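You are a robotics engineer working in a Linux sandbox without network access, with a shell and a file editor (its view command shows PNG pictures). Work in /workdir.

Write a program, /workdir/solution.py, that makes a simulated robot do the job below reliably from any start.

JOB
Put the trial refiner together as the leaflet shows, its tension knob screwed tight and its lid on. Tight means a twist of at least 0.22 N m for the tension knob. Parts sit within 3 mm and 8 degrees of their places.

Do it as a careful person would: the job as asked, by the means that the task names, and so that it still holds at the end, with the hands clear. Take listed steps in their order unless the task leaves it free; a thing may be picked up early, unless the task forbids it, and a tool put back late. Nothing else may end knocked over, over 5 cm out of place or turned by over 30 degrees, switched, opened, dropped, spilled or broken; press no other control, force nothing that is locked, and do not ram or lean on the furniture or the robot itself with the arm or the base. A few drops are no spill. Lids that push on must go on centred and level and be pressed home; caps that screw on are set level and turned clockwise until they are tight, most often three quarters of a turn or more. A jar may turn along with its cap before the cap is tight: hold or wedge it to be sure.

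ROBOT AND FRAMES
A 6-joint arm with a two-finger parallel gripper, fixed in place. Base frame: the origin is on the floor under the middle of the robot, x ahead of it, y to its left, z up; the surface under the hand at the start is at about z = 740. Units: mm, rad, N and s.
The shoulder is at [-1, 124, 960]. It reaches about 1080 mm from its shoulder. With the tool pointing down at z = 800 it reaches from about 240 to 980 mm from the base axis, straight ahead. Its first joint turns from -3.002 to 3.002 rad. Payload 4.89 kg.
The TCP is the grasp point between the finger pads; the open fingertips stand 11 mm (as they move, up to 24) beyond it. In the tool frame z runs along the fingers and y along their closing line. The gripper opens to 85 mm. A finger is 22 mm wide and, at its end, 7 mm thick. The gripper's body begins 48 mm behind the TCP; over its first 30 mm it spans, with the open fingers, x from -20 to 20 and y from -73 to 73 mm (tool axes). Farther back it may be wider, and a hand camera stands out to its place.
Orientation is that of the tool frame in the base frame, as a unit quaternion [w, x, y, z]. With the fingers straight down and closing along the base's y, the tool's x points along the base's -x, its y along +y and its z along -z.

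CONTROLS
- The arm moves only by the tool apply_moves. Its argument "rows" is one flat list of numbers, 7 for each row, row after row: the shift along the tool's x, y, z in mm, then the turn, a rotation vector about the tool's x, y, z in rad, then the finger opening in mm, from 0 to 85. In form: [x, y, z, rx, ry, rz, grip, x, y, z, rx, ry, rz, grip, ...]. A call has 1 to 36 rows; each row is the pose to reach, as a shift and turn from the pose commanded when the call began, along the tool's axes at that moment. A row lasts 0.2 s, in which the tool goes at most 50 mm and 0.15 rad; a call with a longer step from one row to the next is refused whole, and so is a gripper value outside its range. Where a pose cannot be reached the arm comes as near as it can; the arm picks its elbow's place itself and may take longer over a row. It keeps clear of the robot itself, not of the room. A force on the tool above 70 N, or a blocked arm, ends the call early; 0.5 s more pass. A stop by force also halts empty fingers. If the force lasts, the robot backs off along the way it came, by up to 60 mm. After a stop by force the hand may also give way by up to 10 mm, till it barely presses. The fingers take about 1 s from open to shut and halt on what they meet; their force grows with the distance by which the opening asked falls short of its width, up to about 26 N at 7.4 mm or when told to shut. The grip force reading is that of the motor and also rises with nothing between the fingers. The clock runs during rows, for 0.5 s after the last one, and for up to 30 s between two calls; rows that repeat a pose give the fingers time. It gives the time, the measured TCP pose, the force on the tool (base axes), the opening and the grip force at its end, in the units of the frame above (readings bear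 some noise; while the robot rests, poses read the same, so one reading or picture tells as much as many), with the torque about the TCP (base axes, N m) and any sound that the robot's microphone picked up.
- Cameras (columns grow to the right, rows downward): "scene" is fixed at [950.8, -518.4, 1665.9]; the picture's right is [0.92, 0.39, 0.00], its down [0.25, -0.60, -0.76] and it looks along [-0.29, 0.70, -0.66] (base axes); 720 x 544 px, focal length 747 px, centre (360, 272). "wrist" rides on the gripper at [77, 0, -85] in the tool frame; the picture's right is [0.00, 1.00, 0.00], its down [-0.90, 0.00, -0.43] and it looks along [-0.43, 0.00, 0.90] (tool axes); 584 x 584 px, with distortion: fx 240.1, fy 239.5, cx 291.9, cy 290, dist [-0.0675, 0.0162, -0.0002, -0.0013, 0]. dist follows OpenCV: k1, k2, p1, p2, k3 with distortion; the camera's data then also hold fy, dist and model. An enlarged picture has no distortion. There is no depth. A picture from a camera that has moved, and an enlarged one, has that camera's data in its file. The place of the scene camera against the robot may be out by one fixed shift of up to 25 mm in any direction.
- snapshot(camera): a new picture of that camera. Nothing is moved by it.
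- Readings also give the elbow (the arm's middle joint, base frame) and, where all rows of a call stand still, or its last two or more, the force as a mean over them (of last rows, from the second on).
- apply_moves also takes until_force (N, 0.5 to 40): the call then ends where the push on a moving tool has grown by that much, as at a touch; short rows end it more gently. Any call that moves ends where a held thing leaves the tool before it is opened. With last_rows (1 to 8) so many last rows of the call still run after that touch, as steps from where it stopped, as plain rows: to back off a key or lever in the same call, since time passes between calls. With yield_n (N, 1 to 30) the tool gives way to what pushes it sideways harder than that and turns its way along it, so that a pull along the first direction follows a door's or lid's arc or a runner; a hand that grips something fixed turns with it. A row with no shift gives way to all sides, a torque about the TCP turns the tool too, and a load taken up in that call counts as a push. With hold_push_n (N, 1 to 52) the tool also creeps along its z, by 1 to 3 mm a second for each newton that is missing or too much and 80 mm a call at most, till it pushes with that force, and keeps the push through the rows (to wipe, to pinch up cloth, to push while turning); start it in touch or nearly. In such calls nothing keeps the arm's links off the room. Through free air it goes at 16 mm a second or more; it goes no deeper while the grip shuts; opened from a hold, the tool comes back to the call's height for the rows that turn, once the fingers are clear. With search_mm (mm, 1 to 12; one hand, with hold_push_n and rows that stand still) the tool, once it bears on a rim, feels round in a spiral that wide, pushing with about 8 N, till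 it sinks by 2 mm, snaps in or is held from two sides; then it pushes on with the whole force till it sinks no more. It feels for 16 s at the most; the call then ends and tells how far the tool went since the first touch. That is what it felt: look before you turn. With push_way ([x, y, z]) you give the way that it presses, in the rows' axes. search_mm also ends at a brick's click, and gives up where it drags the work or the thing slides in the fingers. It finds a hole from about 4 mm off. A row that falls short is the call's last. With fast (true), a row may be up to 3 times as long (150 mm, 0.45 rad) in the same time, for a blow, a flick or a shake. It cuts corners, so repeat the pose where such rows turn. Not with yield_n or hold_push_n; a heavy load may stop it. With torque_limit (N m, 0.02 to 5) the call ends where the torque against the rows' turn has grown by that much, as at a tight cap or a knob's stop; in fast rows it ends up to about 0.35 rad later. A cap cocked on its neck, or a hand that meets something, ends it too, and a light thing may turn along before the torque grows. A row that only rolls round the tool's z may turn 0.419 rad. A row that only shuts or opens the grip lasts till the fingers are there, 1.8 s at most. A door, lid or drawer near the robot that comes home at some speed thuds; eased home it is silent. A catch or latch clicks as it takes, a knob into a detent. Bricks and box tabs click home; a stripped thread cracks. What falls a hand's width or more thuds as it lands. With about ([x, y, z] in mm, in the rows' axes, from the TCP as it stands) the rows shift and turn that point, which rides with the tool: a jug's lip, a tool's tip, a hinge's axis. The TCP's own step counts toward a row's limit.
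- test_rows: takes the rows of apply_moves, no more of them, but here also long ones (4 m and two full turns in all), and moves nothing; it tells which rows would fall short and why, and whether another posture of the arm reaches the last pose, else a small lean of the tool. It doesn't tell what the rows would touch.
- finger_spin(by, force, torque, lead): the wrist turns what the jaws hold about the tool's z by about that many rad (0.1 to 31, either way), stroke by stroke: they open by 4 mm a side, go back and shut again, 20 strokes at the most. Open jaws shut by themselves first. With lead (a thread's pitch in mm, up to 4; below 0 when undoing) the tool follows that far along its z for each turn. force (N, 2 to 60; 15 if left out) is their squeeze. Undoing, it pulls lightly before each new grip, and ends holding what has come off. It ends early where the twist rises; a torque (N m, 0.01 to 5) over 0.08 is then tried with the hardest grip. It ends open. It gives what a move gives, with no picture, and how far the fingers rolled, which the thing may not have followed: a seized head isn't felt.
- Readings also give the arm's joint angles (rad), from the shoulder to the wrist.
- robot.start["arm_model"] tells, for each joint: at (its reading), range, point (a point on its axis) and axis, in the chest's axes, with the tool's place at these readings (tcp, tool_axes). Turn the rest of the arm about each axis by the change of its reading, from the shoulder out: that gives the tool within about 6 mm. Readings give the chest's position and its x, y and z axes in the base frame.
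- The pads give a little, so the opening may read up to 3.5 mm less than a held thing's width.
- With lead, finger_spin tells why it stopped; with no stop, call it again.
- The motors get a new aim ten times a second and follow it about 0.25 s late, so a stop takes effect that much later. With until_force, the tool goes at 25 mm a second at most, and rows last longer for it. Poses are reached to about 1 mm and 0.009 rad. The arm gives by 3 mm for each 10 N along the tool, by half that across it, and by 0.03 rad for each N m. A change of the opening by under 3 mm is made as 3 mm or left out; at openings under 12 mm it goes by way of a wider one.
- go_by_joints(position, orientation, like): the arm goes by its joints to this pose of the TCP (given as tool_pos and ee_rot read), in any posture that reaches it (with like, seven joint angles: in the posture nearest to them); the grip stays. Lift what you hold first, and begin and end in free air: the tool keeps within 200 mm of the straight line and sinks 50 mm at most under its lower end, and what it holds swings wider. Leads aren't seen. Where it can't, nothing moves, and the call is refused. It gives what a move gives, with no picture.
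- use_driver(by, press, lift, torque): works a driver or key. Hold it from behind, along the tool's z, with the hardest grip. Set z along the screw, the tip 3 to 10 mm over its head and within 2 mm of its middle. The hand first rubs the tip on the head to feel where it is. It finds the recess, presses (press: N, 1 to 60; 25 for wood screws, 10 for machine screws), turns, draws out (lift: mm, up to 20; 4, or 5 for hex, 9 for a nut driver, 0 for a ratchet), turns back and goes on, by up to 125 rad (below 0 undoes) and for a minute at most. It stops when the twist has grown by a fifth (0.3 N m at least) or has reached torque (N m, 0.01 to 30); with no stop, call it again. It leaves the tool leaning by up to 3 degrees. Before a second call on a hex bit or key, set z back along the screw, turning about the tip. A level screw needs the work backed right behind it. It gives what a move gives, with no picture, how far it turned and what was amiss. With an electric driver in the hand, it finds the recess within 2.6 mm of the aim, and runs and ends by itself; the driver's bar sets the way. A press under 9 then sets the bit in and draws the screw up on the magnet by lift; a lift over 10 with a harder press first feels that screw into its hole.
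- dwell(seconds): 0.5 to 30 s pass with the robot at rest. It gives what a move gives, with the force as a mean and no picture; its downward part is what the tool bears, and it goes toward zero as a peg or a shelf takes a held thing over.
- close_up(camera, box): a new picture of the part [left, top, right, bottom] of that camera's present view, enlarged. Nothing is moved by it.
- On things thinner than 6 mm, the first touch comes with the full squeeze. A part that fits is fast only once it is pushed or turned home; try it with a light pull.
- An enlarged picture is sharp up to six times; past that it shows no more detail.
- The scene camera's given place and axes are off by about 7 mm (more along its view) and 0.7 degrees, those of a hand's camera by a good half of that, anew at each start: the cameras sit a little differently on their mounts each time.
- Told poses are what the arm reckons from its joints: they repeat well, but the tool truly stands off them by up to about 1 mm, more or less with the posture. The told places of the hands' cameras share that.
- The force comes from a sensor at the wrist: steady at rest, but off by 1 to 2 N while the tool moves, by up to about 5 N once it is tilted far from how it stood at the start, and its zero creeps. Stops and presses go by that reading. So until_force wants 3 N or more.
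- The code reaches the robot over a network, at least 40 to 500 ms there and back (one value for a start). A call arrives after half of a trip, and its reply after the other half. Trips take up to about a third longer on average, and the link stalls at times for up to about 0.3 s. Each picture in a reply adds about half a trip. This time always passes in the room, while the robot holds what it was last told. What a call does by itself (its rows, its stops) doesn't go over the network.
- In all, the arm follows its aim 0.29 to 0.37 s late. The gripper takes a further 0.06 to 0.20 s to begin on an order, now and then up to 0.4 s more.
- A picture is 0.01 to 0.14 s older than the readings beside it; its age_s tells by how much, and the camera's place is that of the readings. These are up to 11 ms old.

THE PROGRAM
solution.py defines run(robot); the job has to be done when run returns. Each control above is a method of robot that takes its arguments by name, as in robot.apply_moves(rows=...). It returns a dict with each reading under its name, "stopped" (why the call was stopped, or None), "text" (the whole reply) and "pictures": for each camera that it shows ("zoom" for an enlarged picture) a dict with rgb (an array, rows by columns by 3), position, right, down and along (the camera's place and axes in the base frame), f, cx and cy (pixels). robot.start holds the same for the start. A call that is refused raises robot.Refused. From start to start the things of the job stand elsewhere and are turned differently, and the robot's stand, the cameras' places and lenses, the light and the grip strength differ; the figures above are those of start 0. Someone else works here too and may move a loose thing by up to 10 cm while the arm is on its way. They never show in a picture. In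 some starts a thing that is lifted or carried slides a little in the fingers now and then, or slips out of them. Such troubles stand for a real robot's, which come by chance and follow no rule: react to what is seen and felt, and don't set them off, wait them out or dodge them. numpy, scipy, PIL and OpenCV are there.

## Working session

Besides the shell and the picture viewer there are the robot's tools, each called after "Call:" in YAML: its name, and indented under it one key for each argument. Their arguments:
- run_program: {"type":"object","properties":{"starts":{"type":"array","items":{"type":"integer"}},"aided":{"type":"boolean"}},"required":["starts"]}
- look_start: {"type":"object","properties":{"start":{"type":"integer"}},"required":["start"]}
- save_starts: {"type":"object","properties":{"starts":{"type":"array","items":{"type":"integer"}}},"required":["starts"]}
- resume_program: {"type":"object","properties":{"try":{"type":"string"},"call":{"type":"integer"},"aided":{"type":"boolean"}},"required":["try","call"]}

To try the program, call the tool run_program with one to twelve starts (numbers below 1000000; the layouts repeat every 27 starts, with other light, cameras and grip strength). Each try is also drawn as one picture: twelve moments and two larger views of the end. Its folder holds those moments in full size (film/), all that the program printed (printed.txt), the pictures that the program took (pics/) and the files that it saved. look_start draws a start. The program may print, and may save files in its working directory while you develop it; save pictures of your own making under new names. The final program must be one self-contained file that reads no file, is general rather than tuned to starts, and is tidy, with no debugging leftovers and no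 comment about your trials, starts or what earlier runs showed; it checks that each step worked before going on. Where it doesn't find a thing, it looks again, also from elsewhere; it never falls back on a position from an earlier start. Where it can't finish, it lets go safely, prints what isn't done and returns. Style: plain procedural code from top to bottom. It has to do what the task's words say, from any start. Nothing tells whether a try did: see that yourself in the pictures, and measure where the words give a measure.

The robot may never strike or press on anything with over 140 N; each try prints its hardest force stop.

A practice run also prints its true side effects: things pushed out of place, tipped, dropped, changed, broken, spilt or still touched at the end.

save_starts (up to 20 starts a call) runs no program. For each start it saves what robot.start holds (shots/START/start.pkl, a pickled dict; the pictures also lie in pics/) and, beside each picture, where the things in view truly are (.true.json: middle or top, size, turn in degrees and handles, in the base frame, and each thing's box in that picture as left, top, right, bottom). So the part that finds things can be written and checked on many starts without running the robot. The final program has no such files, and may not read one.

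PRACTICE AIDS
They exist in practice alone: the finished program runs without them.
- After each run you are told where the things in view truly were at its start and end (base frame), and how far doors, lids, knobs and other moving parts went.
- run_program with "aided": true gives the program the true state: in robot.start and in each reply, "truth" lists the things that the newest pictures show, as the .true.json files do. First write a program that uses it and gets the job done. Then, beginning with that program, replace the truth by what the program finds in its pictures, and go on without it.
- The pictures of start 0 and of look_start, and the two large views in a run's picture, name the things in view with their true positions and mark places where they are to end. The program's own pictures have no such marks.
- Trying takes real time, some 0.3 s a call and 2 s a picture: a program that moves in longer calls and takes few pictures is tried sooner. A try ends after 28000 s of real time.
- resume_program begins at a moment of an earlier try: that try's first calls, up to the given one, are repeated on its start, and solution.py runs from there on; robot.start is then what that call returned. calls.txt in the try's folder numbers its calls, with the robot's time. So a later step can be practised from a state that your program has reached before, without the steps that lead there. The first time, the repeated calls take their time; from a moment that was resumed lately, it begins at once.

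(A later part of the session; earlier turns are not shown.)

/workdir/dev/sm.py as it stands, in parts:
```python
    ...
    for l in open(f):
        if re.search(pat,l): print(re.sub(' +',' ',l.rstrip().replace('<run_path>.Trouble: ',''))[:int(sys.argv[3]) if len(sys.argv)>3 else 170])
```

```bash
cd /workdir; f(){ sed 's/  */ /g; s/stop apply_moves stopped in//; s/<run_path>.Trouble: //' | cut -c1-150; }; echo == 167; awk '/wiper measured/{p=1} p' runs/032_start167/log.txt | f | head -16;  awk '/wiper measured/{p=1} p' runs/032_start167/log.txt | f | tail -12; echo == 166; awk '/seal measured/{p=1} /carrier measured/{p=0} p' runs/032_start166/log.txt | f; echo == 170;  awk '/wiper measured/{p=1} /block measured/{p=0} p' runs/032_start170/log.txt | grep "guard\|hand\|lowered\|TROU" | f; grep -h "it is not where" -B2 -A1 runs/032_start1{67,70,71}/log.txt | grep "drum meas" | f
```

```text
== 167
 221 492 wiper measured 0.79 err [ 0.6 -0.4 -0. ] dyaw 40 tilt 93/93 moved 4
 221 492 plan seats=1 cost 5.5 lean 57
 227 506 picked 36.7
 231 511 text heard: thud
 232 515 TROUBLE FORCED DROP
 241 534 wiper measured 0.82 err [0.7 0.2 0. ] dyaw -1 tilt 81/81 moved 1
 241 534 plan seats=1 cost 4.9 lean 45
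 246 545  row 9: guard [661.1, 237.7, 773.5] [1.3, -1.0, -0.2] 47.3
 246 548 TROUBLE the fingers met something on the way to it
 255 564 wiper measured 0.84 err [0.7 0.3 0. ] dyaw -1 tilt 81/81 moved 0
 255 564 plan seats=1 cost 6.9 lean 45
 260 575  row 10: guard [664.3, 238.8, 771.7] [1.2, 0.1, -0.8] 47.3
 260 578 TROUBLE the fingers met something on the way to it
 269 593 wiper measured 0.85 err [0.7 0.1 0. ] dyaw -1 tilt 81/81 moved 0
 269 593 plan seats=1 cost 8.9 lean 45
 274 605  row 10: guard [664.4, 238.7, 770.9] [1.3, -0.1, -0.4] 47.3
 330 734 TROUBLE the fingers met something on the way to it
 339 750 wiper measured 0.83 err [ 0.5 -0.1 0. ] dyaw -1 tilt 81/81 moved 0
 339 750 plan seats=1 cost 18.9 lean 45
 345 768 picked 37.2
 348 772  row 9: the held thing left the tool [550.6, 358.9, 971.7] [0.9, -0.6, -0.6] 0.0
 348 772 text heard: thud
 348 775 TROUBLE it has slipped out of the fingers
 356 790 wiper measured 0.95 err [ 1. -1. 0.] dyaw -1 tilt 81/81 moved 72
 356 790 plan None
 356 790 TROUBLE there is no way to take it
 359 812 TROUBLE the wiper could not be found or fitted
 362 817 end; real 1146 s, cpu 116 s
== 166
 71 180 seal measured 0.96 err [ 0.8 0.2 -0.9] dyaw 0 tilt 0/0 moved 0
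 71 180 plan seats=1 cost 0.0 lean 0
 76 193 picked 30.0
 82 207 TROUBLE FORCED DROP
 91 224 seen seal NONE | seat err [-34.9 -0.1 11.1] dyaw -0 tilt 0/0
 91 224 NOT SEATED seal
 95 233 seal measured 0.97 err [ 0.8 -0.2 -0.9] dyaw 0 tilt 0/0 moved 35
 95 233 plan seats=1 cost 3.0 lean 0
 102 256 picked 27.5
 107 263 in hand [0. 0. 0.] [0. 0. 0.] err [ 0.3 0.1 -0.4] dyaw 0 tilt 0/0
 109 273 lowered to 16.2
 116 289 seen seal 0.99 [-0.1 0.4 2.2] [-0.9 -0.9 0. ] | seat err [ 1.1 -0.1 -2.9] dyaw -0 tilt 0/1
== 170
 229 570 in hand [0. 0. 0.] [0. 0. 0.] err [-0.2 -0.7 0.1] dyaw 0 tilt 1/1
 232 576 lowered to 25.9
 254 631 in hand [0. 0. 0.] [0. 0. 0.] err [ 1.3 -1.8 -0.3] dyaw -0 tilt 1/8
 257 635  row 8: guard [511.1, -329.1, 910.9] [-0.4, -0.4, 1.4] 36.6
 260 640 in hand [0. 0. 0.] [0. 0. 0.] err [ 0.6 -2.1 0.2] dyaw -0 tilt 0/9
 263 644  row 8: guard [512.4, -328.8, 910.7] [-0.5, -0.4, 1.5] 36.6
 266 650 in hand [0. 0. 0.] [0. 0. 0.] err [ 0.5 -2.3 0.5] dyaw 0 tilt 0/9
 269 654  row 8: guard [511.2, -328.7, 910.4] [-0.6, 0.1, 0.8] 36.6
 270 658 TROUBLE it does not go down into its place
 275 669  row 11: guard [262.6, -617.3, 774.9] [1.3, -1.5, 1.7] 36.6
 293 717 in hand [0. 0. 0.] [0. 0. 0.] err [-0.9 -0.3 0.9] dyaw 0 tilt 1/2
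 296 723 lowered to 25.1
 47 102 drum measured 0.81 err [ 1.1 -0.3 -0.2] dyaw -0 tilt 0/0 moved 2
 59 126 drum measured 0.63 err [ 0.3 -0.8 -0.2] dyaw -0 tilt 0/0 moved 65
 47 114 drum measured 0.61 err [-0.1 -1.6 -0.3] dyaw -0 tilt 0/0 moved 2
 59 140 drum measured 0.67 err [-0.5 -0.8 -0.3] dyaw 0 tilt 0/0 moved 69
 47 105 drum measured 0.65 err [-0.1 0.1 -0.7] dyaw 0 tilt 0/0 moved 2
 59 129 drum measured 0.60 err [ 0.3 0.1 -0.7] dyaw 0 tilt 0/0 moved 72
```

```bash
cd /workdir; ls; ls dev; wc -l dev/p*.py
```

```text
dev
pics
runs
shots
solution.py
start0
tab.py
build.sh
cal.pkl
core.py
data.py
e1.py
e10.py
e11.py
e12.py
e13.py
e14.py
e15.py
e16.py
e2.py
e3.py
e4.py
e5.py
e6.py
e7.py
e8.py
e9.py
fin.py
geo.py
gview.py
hook.py
hook_drop.py
lay.py
lib0.py
lib1.py
lib2.py
meas.py
meas2.py
mk.sh
mkres.py
mont.py
p1_geometry.py
p2_motion.py
p3a_fit.py
p3b_find.py
p3c_place.py
p4_plan.py
p5_old.py
p5_task.py
p5_v2.py
rp.py
sm.py
t1.py
t10.py
t11.py
t12.py
t13.py
t14.py
t15.py
t16.py
t17.py
t18.py
t19.py
t2.py
t20.py
t21.py
t22.py
t23.py
t3.py
t4.py
t5.py
t6.py
t7.py
t8.py
t9.py
   185 dev/p1_geometry.py
   125 dev/p2_motion.py
    99 dev/p3a_fit.py
   169 dev/p3b_find.py
    48 dev/p3c_place.py
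   124 dev/p4_plan.py
   420 dev/p5_old.py
   574 dev/p5_task.py
   531 dev/p5_v2.py
  2275 total
```

```bash
cd /workdir; cat dev/p1_geometry.py dev/p2_motion.py
```

```text
"""Put the trial refiner together: drum, seal, carrier, rollers, wipers, block, spring, collar, knob, lid.

Poses are 4 x 4 matrices in the base frame, lengths are in mm. Each part has a model of boxes and
tubes, which serves both to measure it in the hand camera's pictures and to keep the hand clear of it.
"""
from functools import lru_cache

import cv2
import numpy as np
from numpy.linalg import inv, norm
from scipy.spatial.transform import Rotation

S = {}          # the robot, its last readings and what is known of the work place


class Trouble(Exception):
    """A step that cannot be finished."""


# ---------------------------------------------------------------- poses and shapes

def shift(x=0.0, y=0.0, z=0.0):
    pose = np.eye(4)
    pose[:3, 3] = x, y, z
    return pose


def turn(x=0.0, y=0.0, z=0.0):
    pose = np.eye(4)
    pose[:3, :3] = Rotation.from_rotvec([x, y, z]).as_matrix()
    return pose


def from_row(row):
    return shift(*row[:3]) @ turn(*row[3:6])


def as_row(pose):
    return np.r_[pose[:3, 3], Rotation.from_matrix(pose[:3, :3]).as_rotvec()]


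def put(pose, points):
    return np.asarray(points, float) @ pose[:3, :3].T + pose[:3, 3]


def unit(vector):
    return vector / (norm(vector, axis=-1, keepdims=True) + 1e-12)


def heading(vector):
    return np.arctan2(vector[1], vector[0])


def angle(a, b):
    return np.arccos(np.clip(np.dot(a, b), -1, 1))


def box(x0, x1, y0, y1, z0, z1):
    return 'box', ((x0 + x1) / 2, (y0 + y1) / 2, (z0 + z1) / 2), (abs(x1 - x0) / 2, abs(y1 - y0) / 2, abs(z1 - z0) / 2)


def tube(radius, bore, z0, z1, lobes=0.0):
    return 'tube', (0, 0, (z0 + z1) / 2), (radius, bore, (z1 - z0) / 2, lobes)


def distance(shape, points):
    """Signed distance from a shape to points in its frame."""
    best = np.full(points.shape[:-1], 1e3)
    for form, centre, size in shape:
        q = points - centre
        if form == 'box':
            d = np.abs(q) - size
        else:
            r = np.hypot(q[..., 0], q[..., 1])
            outer = size[0] + (size[3] * np.cos(6 * np.arctan2(q[..., 1], q[..., 0])) if size[3] else 0)
            d = np.stack([np.maximum(r - outer, size[1] - r if size[1] else -1e3), np.abs(q[..., 2]) - size[2]], -1)
        best = np.minimum(best, norm(np.maximum(d, 0), axis=-1) + np.minimum(d.max(-1), 0))
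    return best


def edges(shape, pitch, eye=None):
    """Middles and spans of short pieces of a shape's edges, with its tubes' outlines as seen from eye."""
    lines = []
    for form, centre, size in shape:
        if form == 'box':
            for axis in range(3):
                run = np.linspace(-1, 1, max(2, int(2 * size[axis] / pitch)) + 1)
                for a, b in ((-1, -1), (-1, 1), (1, -1), (1, 1)):
                    lines.append(centre + np.roll(np.c_[run, 0 * run + a, 0 * run + b], axis, 1) * size)
            continue
        for radius, lobes in ((size[0], size[3]), (size[1], 0)):
            if radius:
                t = np.linspace(0, 2 * np.pi, max(16, int(2 * np.pi * radius / pitch)) + 1)
                r = radius + lobes * np.cos(6 * t)
                lines += [centre + np.c_[r * np.cos(t), r * np.sin(t), 0 * t + z] for z in (-size[2], size[2])]
        if eye is None:
            sides = np.arange(8) * np.pi / 4
        else:
            spread = np.arccos(min(1, size[0] / (norm(eye[:2]) + 1e-9)))
            sides = [] if size[3] else heading(eye) + np.array([spread, -spread])
        z = np.linspace(-size[2], size[2], max(2, int(2 * size[2] / pitch)) + 1)
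        lines += [centre + np.c_[0 * z + size[0] * np.cos(t), 0 * z + size[0] * np.sin(t), z] for t in sides]
    return np.vstack([(l[1:] + l[:-1]) / 2 for l in lines]), np.vstack([l[1:] - l[:-1] for l in lines])


def carrier_shape():
    shape = []
    for s in (-1, 1):
        shape += [box(-71.7, 71.7, 32.2 * s, 39 * s, -9, 9), box(-8.7, 8.7, 79.5 * s, 84 * s, -9, 9),
                  box(7.5 * s, 14.5 * s, -12, 12, -9, 9), box(-7.5, 7.5, 4.9 * s, 12 * s, -9, 9),
                  box(63.6 * s, 71.7 * s, -5.7, 5.7, -9, -3), box(14.5 * s, 26.6 * s, -5.7, 5.7, -9, -3)]
        for t in (-1, 1):
            shape += [box(2.55 * t, 8.7 * t, 39 * s, 79.5 * s, -9, 9),
                      box(63.6 * s, 71.7 * s, 5.7 * t, 32.2 * t, -9, 8),
                      box(14.5 * s, 26.6 * s, 5.7 * t, 32.2 * t, -9, 8)]
    return shape


def board_shape():
    shape = [box(-135, 135, -55, 55, -4, 4)]
    for s in (-1, 1):
        shape += [box(x + 2.6 * s, x + 7.6 * s, -22, 22, 4, 19.7) for x in (60, 110)]
        shape += [box(x - 20, x + 20, 15.8 * s, 19.8 * s, 4, 7) for x in (-90, -5)]
    return shape


# A part's frame lies in its middle, with z along its bore, its axle or (wiper) towards its head.
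# The base's frame lies in the middle of its platter, with x along the spindle's flats.
SHAPES = {
    'base': [box(-99.4, 99.4, -99.4, 99.4, -59.6, -11.4), tube(69.6, 0, -8, 0), tube(8, 0, 0, 26),
             box(-7.1, 7.1, -4.5, 4.5, 26, 44), tube(4, 0, 44, 108)],
    'drum': [tube(93, 90.8, -38, 38.3), tube(90.8, 14, -38, -28), tube(14, 8.5, -38, -16)],
    'seal': [tube(15, 8.7, -3, 3)],
    'carrier': carrier_shape(),
    'roller': [tube(29.7, 0, -16.7, 16.7), tube(9, 0, -17.3, 17.3), tube(4.9, 0, -25.7, 25.7)],
    'wiper': [box(-7, 7, -18.5, 18.5, 8, 26), box(-2, 2, -18.5, 18.5, -26, 8)],
    'block': [box(-25, 25, -12, 12, -7, 7), tube(4.6, 0, -7.05, 7.05)],
    'spring': [tube(8.6, 6.3, -12.5, 12.2)],
    'collar': [tube(13, 4.5, -4, 4)],
    'knob': [tube(17.6, 0, 3.5, 15, 1.15), tube(9, 0, -15, 3.5)],
    'lid': [tube(94, 23.5, -8, -4), tube(27, 23.5, -4, 14)],
    'board': board_shape(),
    'leaflet': [box(-210, 210, -163, 163, -3, 0)],
}


def fingertip(opening):
    """How far the fingertips stand beyond the TCP."""
    return np.sqrt(57 ** 2 - (opening / 2 - 5) ** 2) - 32.3


def hand_shape(opening):
    tip, y = fingertip(opening), opening / 2
    shape = [box(-20, 20, -24, 24, -105, -48), box(-20, 20, -43, 43, -105, -65), tube(40, 0, -290, -105),
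             box(-55, -32, -13, 13, -123, -85), box(64, 98, -13, 13, -118, -86)]
    for s in (-1, 1):
        shape += [box(-11, 11, y * s, (y + 7) * s, tip - 37.5, tip),
                  box(-7.5, 7.5, (y + 7) * s, (y + 14) * s, tip - 37.5, tip - 6.5),
                  box(-15, 15, y * s, (y + 34) * s, tip - 58, tip - 37.5),
                  box(-19, 19, min(y, 20) * s, max(68, y + 34) * s, -100, tip - 58)]
    return shape


@lru_cache(maxsize=4096)
def piece_outline(piece):
    return edges([piece], 6)[0]


def outline(shape):
    return np.vstack([piece_outline(piece) for piece in shape])


def radius(shape):
    return norm(outline(shape), axis=1).max()


def clearance(shape, pose, things):
    """Least distance, up to 30 mm, between a shape at a pose and a list of (shape, pose)."""
    least = 30.0
    for other, place in things:
        for a, b, a_in_b in ((shape, other, inv(place) @ pose), (other, shape, inv(pose) @ place)):
            points, bounds = put(a_in_b, outline(a)), outline(b)
            points = points[((points > bounds.min(0) - least) & (points < bounds.max(0) + least)).all(1)]
            least = distance(b, points).min(initial=least)
    return least

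# ---------------------------------------------------------------- the arm

DOWN = turn(y=np.pi)
SHOULDER = np.array([60.0, 0.0, 960.0])
FULL_STRETCH = 808
ROLL_LIMIT = 2.88
SWING_LIMIT = -1.86
CAMERA = shift(77, 0, -84.5) @ turn(y=-0.4449) @ turn(z=np.pi / 2)


def wrist_axes(position, along):
    """The arm's stretch, and the axes of its first two wrist joints, for a TCP and a tool direction."""
    wrist = position - 242 * along - SHOULDER
    swing = heading(wrist) - np.arcsin(min(1, 134 / norm(wrist[:2])))
    side = np.array([-np.sin(swing), np.cos(swing), 0])
    out = unit(np.cross(along, side))
    return norm(wrist - 134 * side - 100 * out), side, out


def roll_of(pose):
    out = wrist_axes(pose[:3, 3], pose[:3, 2])[2]
    return np.arctan2(np.cross(pose[:3, 0], out) @ pose[:3, 2], -pose[:3, 0] @ out)


def rolled(position, along, roll):
    """The tool pose with this position and direction in which the last joint reads roll."""
    out = wrist_axes(position, along)[2]
    pose = shift(*position)
    pose[:3, :3] = np.c_[-out, np.cross(out, along), along]
    return pose @ turn(z=roll)


def way_into_reach(position, along):
    """The direction in which a TCP has to move for the arm to reach it; zero if it does already."""
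    stretch, side, _ = wrist_axes(position, along)
    wrist = (position - 242 * along - SHOULDER) * [1, 1, 0]
    if np.arctan2(-side[0], side[1]) < SWING_LIMIT:
        return side
    return unit(wrist) * (1 if norm(wrist) < 370 else -1 if stretch > FULL_STRETCH else 0)


def reachable(pose):
    side = wrist_axes(pose[:3, 3], pose[:3, 2])[1]
    return (not way_into_reach(pose[:3, 3], pose[:3, 2]).any()
            and abs(side @ pose[:3, 2]) < 0.87 and abs(roll_of(pose)) < ROLL_LIMIT)


def within_reach(pose):
    """The pose, shifted level until the arm reaches it."""
    position, along = pose[:3, 3], pose[:3, 2]
    for _ in range(200):
        way = way_into_reach(position, along)
        if not way.any():
            break
        position = position + 3 * way
    return rolled(position, along, roll_of(pose))


def wrist_clearance(pose, things):
    """Least distance between the arm's wrist joints and the things."""
    _, side, out = wrist_axes(pose[:3, 3], pose[:3, 2])
    joints = pose[:3, 3] - np.cumsum([242 * pose[:3, 2], 100 * out, 134 * side], 0)
    return min([joints[:, 2].min() - S['table']] + [distance(shape, put(inv(place), joints)).min() for shape, place in things]) - 66


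def between(start, goal, share):
    if share == 1:
        return goal
    position = start[:3, 3] + share * (goal[:3, 3] - start[:3, 3])
    along = unit(start[:3, 2] + share * (goal[:3, 2] - start[:3, 2]))
    pose = rolled(position, along, roll_of(start) + share * (roll_of(goal) - roll_of(start)))
    return within_reach(pose) if norm((goal - start)[:2, 3]) > 20 else pose


def read(reply):
    w, x, y, z = reply['ee_rot']
    S['tool'] = shift(*S['offset'] + reply['tool_pos']) @ turn(*Rotation.from_quat([x, y, z, w]).as_rotvec())
    S['width'] = reply['grip_width']
    S['reply'] = reply
    return reply


def send(poses, **options):
    """Run one call through these tool poses. Returns why it stopped early, or None."""
    rows = [[*as_row(inv(S['aim']) @ pose), S['grip']] for pose in poses]
    reply = read(S['robot'].apply_moves(rows=[float(v) for row in rows for v in row], **options))
    way = unit(poses[-1][:3, 3] - S['aim'][:3, 3])
    error = as_row(inv(poses[-1]) @ S['tool'])
    if 'hold_push_n' in options or norm(error[3:]) > 0.02:
        S['aim'] = S['tool']
    elif reply['stopped']:
        S['aim'] = shift(*way * (way @ (S['tool'] - poses[-1])[:3, 3])) @ poses[-1]
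    else:
        S['aim'] = poses[-1] @ from_row(error * (0.25 * way.any() if norm(error[:3]) < 1.5 else 1))
    return reply['stopped']


def path(start, goal, pace):
    """The poses of the rows that lead straight from start to goal, at most pace mm apart."""
    swing = abs(roll_of(goal) - roll_of(start)) + angle(start[:3, 2], goal[:3, 2])
    count = int(max(norm((goal - start)[:3, 3]) / pace, swing / 0.14)) + 1
    while count < 400:
        poses = [between(start, goal, (k + 1) / count) for k in range(count)]
        steps = np.array([as_row(inv(a) @ b) for a, b in zip([start] + poses, poses)])
        if norm(steps[:, :3], axis=1).max() < 48 and norm(steps[:, 3:], axis=1).max() < 0.14:
            return poses, 36 if swing < 2 else 18
        count += 1 + count // 8
    raise Trouble('the arm has no way to a pose')


def move(goal, pace=45, rest=0, **options):
    """Go straight to a pose and stand there for rest rows. Returns why it stopped early, or None."""
    for _ in range(8):
        poses, most = path(S['aim'], goal, pace)
        stopped = send(poses + [goal] * rest if len(poses) + rest <= most else poses[:most], **options)
        if stopped or len(poses) + rest <= most:
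            return stopped
    return 'the arm does not get there'


def set_grip(opening):
    S['grip'] = float(np.clip(opening, 0, 85))
    return send([S['aim']] * 4)
```

```bash
cd /workdir; cat dev/p3a_fit.py dev/p3b_find.py
```

```text
# ---------------------------------------------------------------- measuring in pictures

def adopt(picture):
    """Add the camera's pose, corrected as far as it is known, and the hand's place to a picture."""
    pose = np.eye(4)
    pose[:3] = np.c_[picture['right'], picture['down'], picture['along'], picture['position']]
    return dict(picture, pose=pose, tone=np.sqrt(picture['rgb'].astype(np.float32) + 10), hand=[])


def pixels(picture, points):
    q = put(inv(picture['pose']), points)
    return picture['f'] * q[..., :2] / np.maximum(q[..., 2:], 1) + [picture['cx'], picture['cy']]


def on_level(picture, pixel, level):
    """Where the ray through a pixel meets a level plane."""
    ray = picture['pose'][:3, :3] @ [pixel[0] - picture['cx'], pixel[1] - picture['cy'], picture['f']]
    return picture['pose'][:3, 3] + ray * (level - picture['pose'][2, 3]) / min(ray[2], -1)


def sample(image, spots):
    flat = spots.reshape(len(spots), -1, 2).astype(np.float32)
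    found = cv2.remap(image, flat, None, cv2.INTER_LINEAR, borderMode=cv2.BORDER_REPLICATE)
    return found.reshape(spots.shape[:-1] + image.shape[2:])


def visible_edges(picture, shape, pose, screens):
    """The pieces of a shape's edges that neither it, the hand nor the screens hide."""
    eye = picture['pose'][:3, 3]
    points, spans = edges(shape, np.clip(radius(shape) / 14, 1.5, 6), put(inv(pose), eye))
    keep = np.arange(len(points))
    for other, place in [(shape, pose)] + picture['hand'] + list(screens):
        start = put(inv(place) @ pose, points[keep])
        rays = start[:, None] + unit(put(inv(place), eye) - start)[:, None] * np.geomspace(0.8, 220, 44)[:, None]
        keep = keep[distance(other, rays).min(1) > (-0.15 if other is shape else 0.3)]
    return points[keep], spans[keep]


def nearest_edges(picture, points, spans, reach):
    """For each edge piece: the picture's normal to it, the way in mm to an edge within reach, and its weight."""
    middle = pixels(picture, points)
    along = pixels(picture, points + spans) - middle
    normal = unit(along[:, ::-1] * [1, -1])
    scale = picture['f'] / np.median(put(inv(picture['pose']), points)[:, 2])
    step = max(0.5, reach * scale / 10)
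    spots = (middle[:, None, None] + normal[:, None, None] * step * np.arange(-11, 12)[:, None, None]
             + along[:, None, None] * np.linspace(-0.5, 0.5, 5)[:, None])
    tones = sample(cv2.GaussianBlur(picture['tone'], (0, 0), max(0.7, 0.7 * step)), spots).mean(2)
    slope = norm(tones[:, 2:] - tones[:, :-2], axis=2)
    peak = (slope[:, 1:-1] >= slope[:, 2:]) & (slope[:, 1:-1] >= slope[:, :-2])
    best = np.argmax(slope[:, 1:-1] * peak * np.exp(-0.5 * (np.arange(-9, 10) / 6) ** 2), 1) + 1
    before, top, after = (slope[np.arange(len(best)), best + k] for k in (-1, 0, 1))
    way = (best - 10 + np.clip(0.5 * (before - after) / (before - 2 * top + after - 1e-6), -0.5, 0.5)) * step / scale
    inside = ((middle > 4) & (middle < np.array(picture['rgb'].shape[1::-1]) - 5)).all(1)
    usable = inside & (norm(along, axis=1) > 0.25 * scale * norm(spans, axis=1))
    return normal[usable], way[usable], (np.clip(top / 0.6 - 0.15, 0, 1) * peak.any(1))[usable], points[usable]


def fit(shape, pose, pictures, spread, reaches=(4, 2, 1), screens=(), axes=np.eye(3), calibrate=False):
    """Bring a shape's edges onto those in the pictures.

    spread tells how far the pose may be off, as shifts along and turns about the given axes. With calibrate
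    the hand camera's mount is corrected too. Returns the pose and the share of the edges that were found.
    """
    stiffness = 1 / np.r_[spread, np.array([8, 8, 15, 0.02, 0.02, 0.02]) * (1 if calibrate else 1e-6)] ** 2
    moved, support = np.zeros(12), 0.0
    for level, reach in enumerate(reaches):
        if level % 2 == 0:
            outlines = [visible_edges(picture, shape, pose, screens) for picture in pictures]
        for _ in range(2):
            rows, ways, weights = [], [], []
            for picture, (points, spans) in zip(pictures, outlines):
                if len(points) < 8:
                    continue
                normal, way, weight, points = nearest_edges(picture, put(pose, points), spans @ pose[:3, :3].T, reach)
                q = put(inv(picture['pose']), points)
                push = np.c_[normal, -(normal * q[:, :2]).sum(1) / q[:, 2]]
                world = push @ picture['pose'][:3, :3].T
                rows.append(np.c_[world @ axes, np.cross(points - pose[:3, 3], world) @ axes, -push, np.cross(push, q)])
                ways.append(way)
                weights.append(weight)
            if sum(map(len, ways)) < 8:
                return pose, 0.0
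            rows, ways, weights = np.vstack(rows), np.hstack(ways), np.hstack(weights)
            change = np.zeros(12)
            for width in reach * np.array([0.6, 0.4, 0.25, 0.15, 0.15]) + 0.1:
                trust = weights / (1 + ((ways - rows @ change) / width) ** 2) / (3 * width) ** 2
                change = np.linalg.solve(rows.T * trust @ rows + np.diag(stiffness),
                                         rows.T * trust @ ways - stiffness * moved)
            moved += change
            pose = shift(*pose[:3, 3] + axes @ change[:3]) @ turn(*axes @ change[3:6]) @ shift(*-pose[:3, 3]) @ pose
            support = np.mean(weights * (np.abs(ways - rows @ change) < 0.5))
            if calibrate:
                S['mount'] = S['mount'] @ from_row(change[6:])
                for picture in pictures:
                    picture['pose'] = picture['pose'] @ from_row(change[6:])
    return pose, support


# ---------------------------------------------------------------- recognising things

def silhouette(shape, project, size):
    """A mask of the shape, whose points project gives the pixels for."""
    mask = np.zeros(size, np.uint8)
    circle = np.array([[np.cos(t), np.sin(t), 0] for t in np.arange(24) * np.pi / 12])
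    corners = np.array([[x, y, z] for x in (-1, 1) for y in (-1, 1) for z in (-1, 1)])

    def filled(points):
        outline = cv2.convexHull(np.clip(16 * project(points), -1e6, 1e6).astype(np.int32))
        return cv2.fillConvexPoly(np.zeros(size, np.uint8), outline, 1, shift=4)

    for form, centre, extent in shape:
        if form == 'box':
            mask |= filled(centre + corners * extent)
        else:
            ends = np.add(centre, [[0, 0, extent[2]], [0, 0, -extent[2]]])
            hole = filled(ends[0] + circle * extent[1]) & filled(ends[1] + circle * extent[1]) if extent[1] else 0
            mask |= filled(np.vstack([end + circle * extent[0] for end in ends])) & (1 - hole)
    return mask


def ramp(value, none, full):
    return np.clip((value - none) / (full - none), 0, 1)


def blur(image, width):
    return cv2.GaussianBlur(image.astype(np.float32), (0, 0), width)


def tints(picture):
    """Log brightness, and log red and blue against green, of each pixel."""
    tone = np.log(blur(picture['rgb'], 0.8) + 8)
    return tone[..., 1], tone[..., ::2] - tone[..., 1:2]


def wood_near(picture, centre):
    """The table's tint in a ring round the base."""
    ring = [centre + [r * np.cos(t), r * np.sin(t), 0] for r in range(130, 200, 10) for t in np.arange(0, 6.28, 0.05)]
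    found = sample(tints(picture)[1], pixels(picture, np.array(ring)))
    found = found[norm(found - WOOD, axis=1) < 0.16]
    return np.median(found, 0) if len(found) > 20 else WOOD


def materials(picture):
    """How much each pixel looks like each material, judged against the table's colour."""
    if 'looks' not in picture:
        light, tint = tints(picture)
        wood = picture['wood']
        for _ in range(3):
            table = norm(tint - wood, axis=2) < 0.05
            wood = np.median(tint[table], 0) if table.mean() > 0.03 else wood
        red, blue = np.moveaxis(tint - wood, 2, 0)
        usual = np.median(light[table] if table.any() else light)
        light = light - usual - blur((light - usual) * table, 30) / (blur(table, 30) + 0.01)
        speck = max(3, 2.2 * picture['f'] / (picture['pose'][2, 3] - S['table']))
        grain = np.sqrt(blur((light - blur(light, speck)) ** 2, speck))
        plain = ramp(blue, 0.42, 0.32) * ramp(blue, -0.3, -0.15) * ramp(red, 0.2, 0.1)
        grey = plain * ramp(blue, 0.035, 0.09)
        free = 1 - sum(silhouette(shape, lambda p: pixels(picture, put(pose, p)), light.shape)
                       for shape, pose in picture['hand'])
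        looks = {'wood': ramp(np.abs(red + blue), 0.12, 0.06) * ramp(blue, 0.08, 0.04) * ramp(blue, -0.4, -0.3),
                 'red': ramp(red, 0.3, 0.5),
                 'blue': ramp(blue, 0.25, 0.42) * ramp(red, -0.12, -0.25),
                 'brass': ramp(blue, -0.3, -0.48) * ramp(red, 0.55, 0.4),
                 'beech': ramp(blue, -0.05, -0.11) * ramp(blue, -0.45, -0.33) * ramp(red, 0.05, 0.1) * ramp(red, 0.4, 0.3),
                 'dark': plain * ramp(light, -0.45, -0.7),
                 'grey': grey,
                 'clear': grey * ramp(np.abs(light + 0.12), 0.4, 0.25) * ramp(grain, 0.1, 0.05),
                 'steel': grey * np.maximum(ramp(light, -0.2, -0.35), ramp(grain, 0.05, 0.1)),
                 'mottled': grey * ramp(grain, 0.04, 0.08),
                 'paper': plain * ramp(blue, 0.03, 0.08) * ramp(light, -0.3, -0.1)}
        picture['looks'] = {name: (look * free).astype(np.float32) for name, look in looks.items()}
    return picture['looks']


WOOD = np.array([0.15, -0.26])
QUARTER = np.pi / 2

# What each thing looks like, and the ways it can lie: its middle's height, its tilt, and after how much
# of a turn about the vertical it looks the same again.
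LOOKS = {
    'base': ('red', [(70, 0, 90)]),
    'board': ('beech', [(4, 0, 360)]),
    'lid': ('clear', [(14, 0, 1)]),
    'drum': ('steel', [(38, 0, 1)]),
    'carrier': ('grey', [(9, 0, 180)]),
    'wiper': ('blue', [(6.2, 81, 360)]),
    'seal': ('red', [(3, 0, 1)]),
    'collar': ('brass', [(4, 0, 1)]),
    'roller': ('mottled', [(30, 90, 180), (26, 19, 360)]),
    'block': ('dark', [(7, 0, 180)]),
    'knob': ('dark', [(15, 0, 60)]),
    'spring': ('mottled', [(13, 0, 1)]),
}

# Further ways in which a part may lie once it has been disturbed.
TOPPLED = {'spring': [(9, 90, 180)], 'knob': [(13.7, 67, 360), (16.5, 90, 360), (15, 180, 60)]}


def resting(kind, step):
    """The poses in which a thing can lie on a level top at the origin, step degrees apart."""
    ways = LOOKS[kind][1] + (TOPPLED.get(kind, []) if kind in S['disturbed'] else [])
    return [shift(z=height) @ turn(z=np.radians(yaw)) @ turn(y=np.radians(tilt))
            for height, tilt, period in ways for yaw in range(0, period, step)]


def compare(kind, picture, spot, window, step):
    """Match a thing's silhouette, as it would look lying at spot, with the picture up to window mm from there.

    Returns for each resting pose a map of scores over the ground, and the width of the maps' cells.
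    """
    shape = [tube(93, 0, 37, 38)] if kind == 'drum' else SHAPES[kind]
    cell = np.clip(radius(shape) / 24, 0.7, 6)
    half, wide = int((1.6 * radius(shape) + 8) / cell), int(window / cell)
    eye, poses = picture['pose'][:3, 3] - spot, resting(kind, step)
    level = poses[0][2, 3]
    x, y = np.meshgrid(*2 * [cell * np.arange(-half - wide, half + wide + 1)])
    spots = pixels(picture, spot + np.dstack([x, y, 0 * x + level])).astype(np.float32)
    look, wood = (cv2.remap(materials(picture)[name], spots, None, cv2.INTER_LINEAR) for name in (LOOKS[kind][0], 'wood'))

    def ground(points):
        return (eye[:2] + (points - eye)[:, :2] * (level - eye[2]) / np.minimum(points[:, 2:] - eye[2], -1)) / cell + half

    maps = []
    for pose in poses:
        inner = silhouette(shape, lambda p: ground(put(pose, p)), (2 * half + 1,) * 2).astype(np.float32)
        band = (blur(inner, max(2.5, 3 / cell)) > 0.04) * (1 - inner)
        band /= band.sum() + 1
        score = cv2.matchTemplate(look, inner / (inner.sum() + 1) - band, cv2.TM_CCORR)
        surround = cv2.matchTemplate(wood, band, cv2.TM_CCORR) if spot[2] < S['table'] + 20 else 1
        maps.append(np.float32(score * ramp(surround, 0.1, 0.45)))
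    return poses, np.array(maps), cell


def sightings(kind, picture, spot, window, count):
    """The likeliest places of a thing in a picture: a list of (score, poses), the best pose first."""
    _, maps, cell = compare(kind, picture, spot, window, 30)
    rough, found = maps.max(0), []
    for _ in range(count):
        _, score, _, peak = cv2.minMaxLoc(rough)
        if score < 0.15:
            break
        cv2.circle(rough, peak, int(radius(SHAPES[kind]) / cell), 0, -1)
        place = spot + np.r_[cell * (np.array(peak) - len(rough) // 2), 0]
        poses, maps, _ = compare(kind, picture, place, 6 + 0.2 * radius(SHAPES[kind]), 6)
        peaks = [cv2.minMaxLoc(scores)[1::2] for scores in maps]
        poses = [shift(*place) @ shift(*cell * (np.array(at) - len(maps[0]) // 2)) @ pose for (_, at), pose in zip(peaks, poses)]
        order = np.argsort([-score for score, _ in peaks])
        found.append((peaks[order[0]][0], [poses[k] for k in order if peaks[k][0] > 0.9 * peaks[order[0]][0] - 0.01]))
    return sorted(found, key=lambda sighting: -sighting[0])


def settle(kind, poses, pictures, screens):
    """The best fit to the pictures, out of those that begin at clearly different ones of these poses.

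    A thing is taken to rest on a level top unless the pictures clearly show it propped up.
    """
    starts, results = [], []
    for pose in poses:
        if len(starts) < 6 and all(norm(as_row(inv(other) @ pose)[3:]) > 0.3 for other in starts):
            starts.append(pose)
            ways = [([4, 4, 0.05, 0.004, 0.004, 0.1], 0.13 if kind == 'wiper' else 0.04), ([4, 4, 4, 0.15, 0.15, 0.1], 0)]
            for spread, trust in ways[:2 if abs(pose[2, 2]) < 0.97 else 1]:
                fitted, support = fit(SHAPES[kind], pose, pictures, spread, (6, 4, 2.5, 1.5, 1), screens)
                results.append((support + trust, fitted))
    return max(results, key=lambda result: result[0])
```

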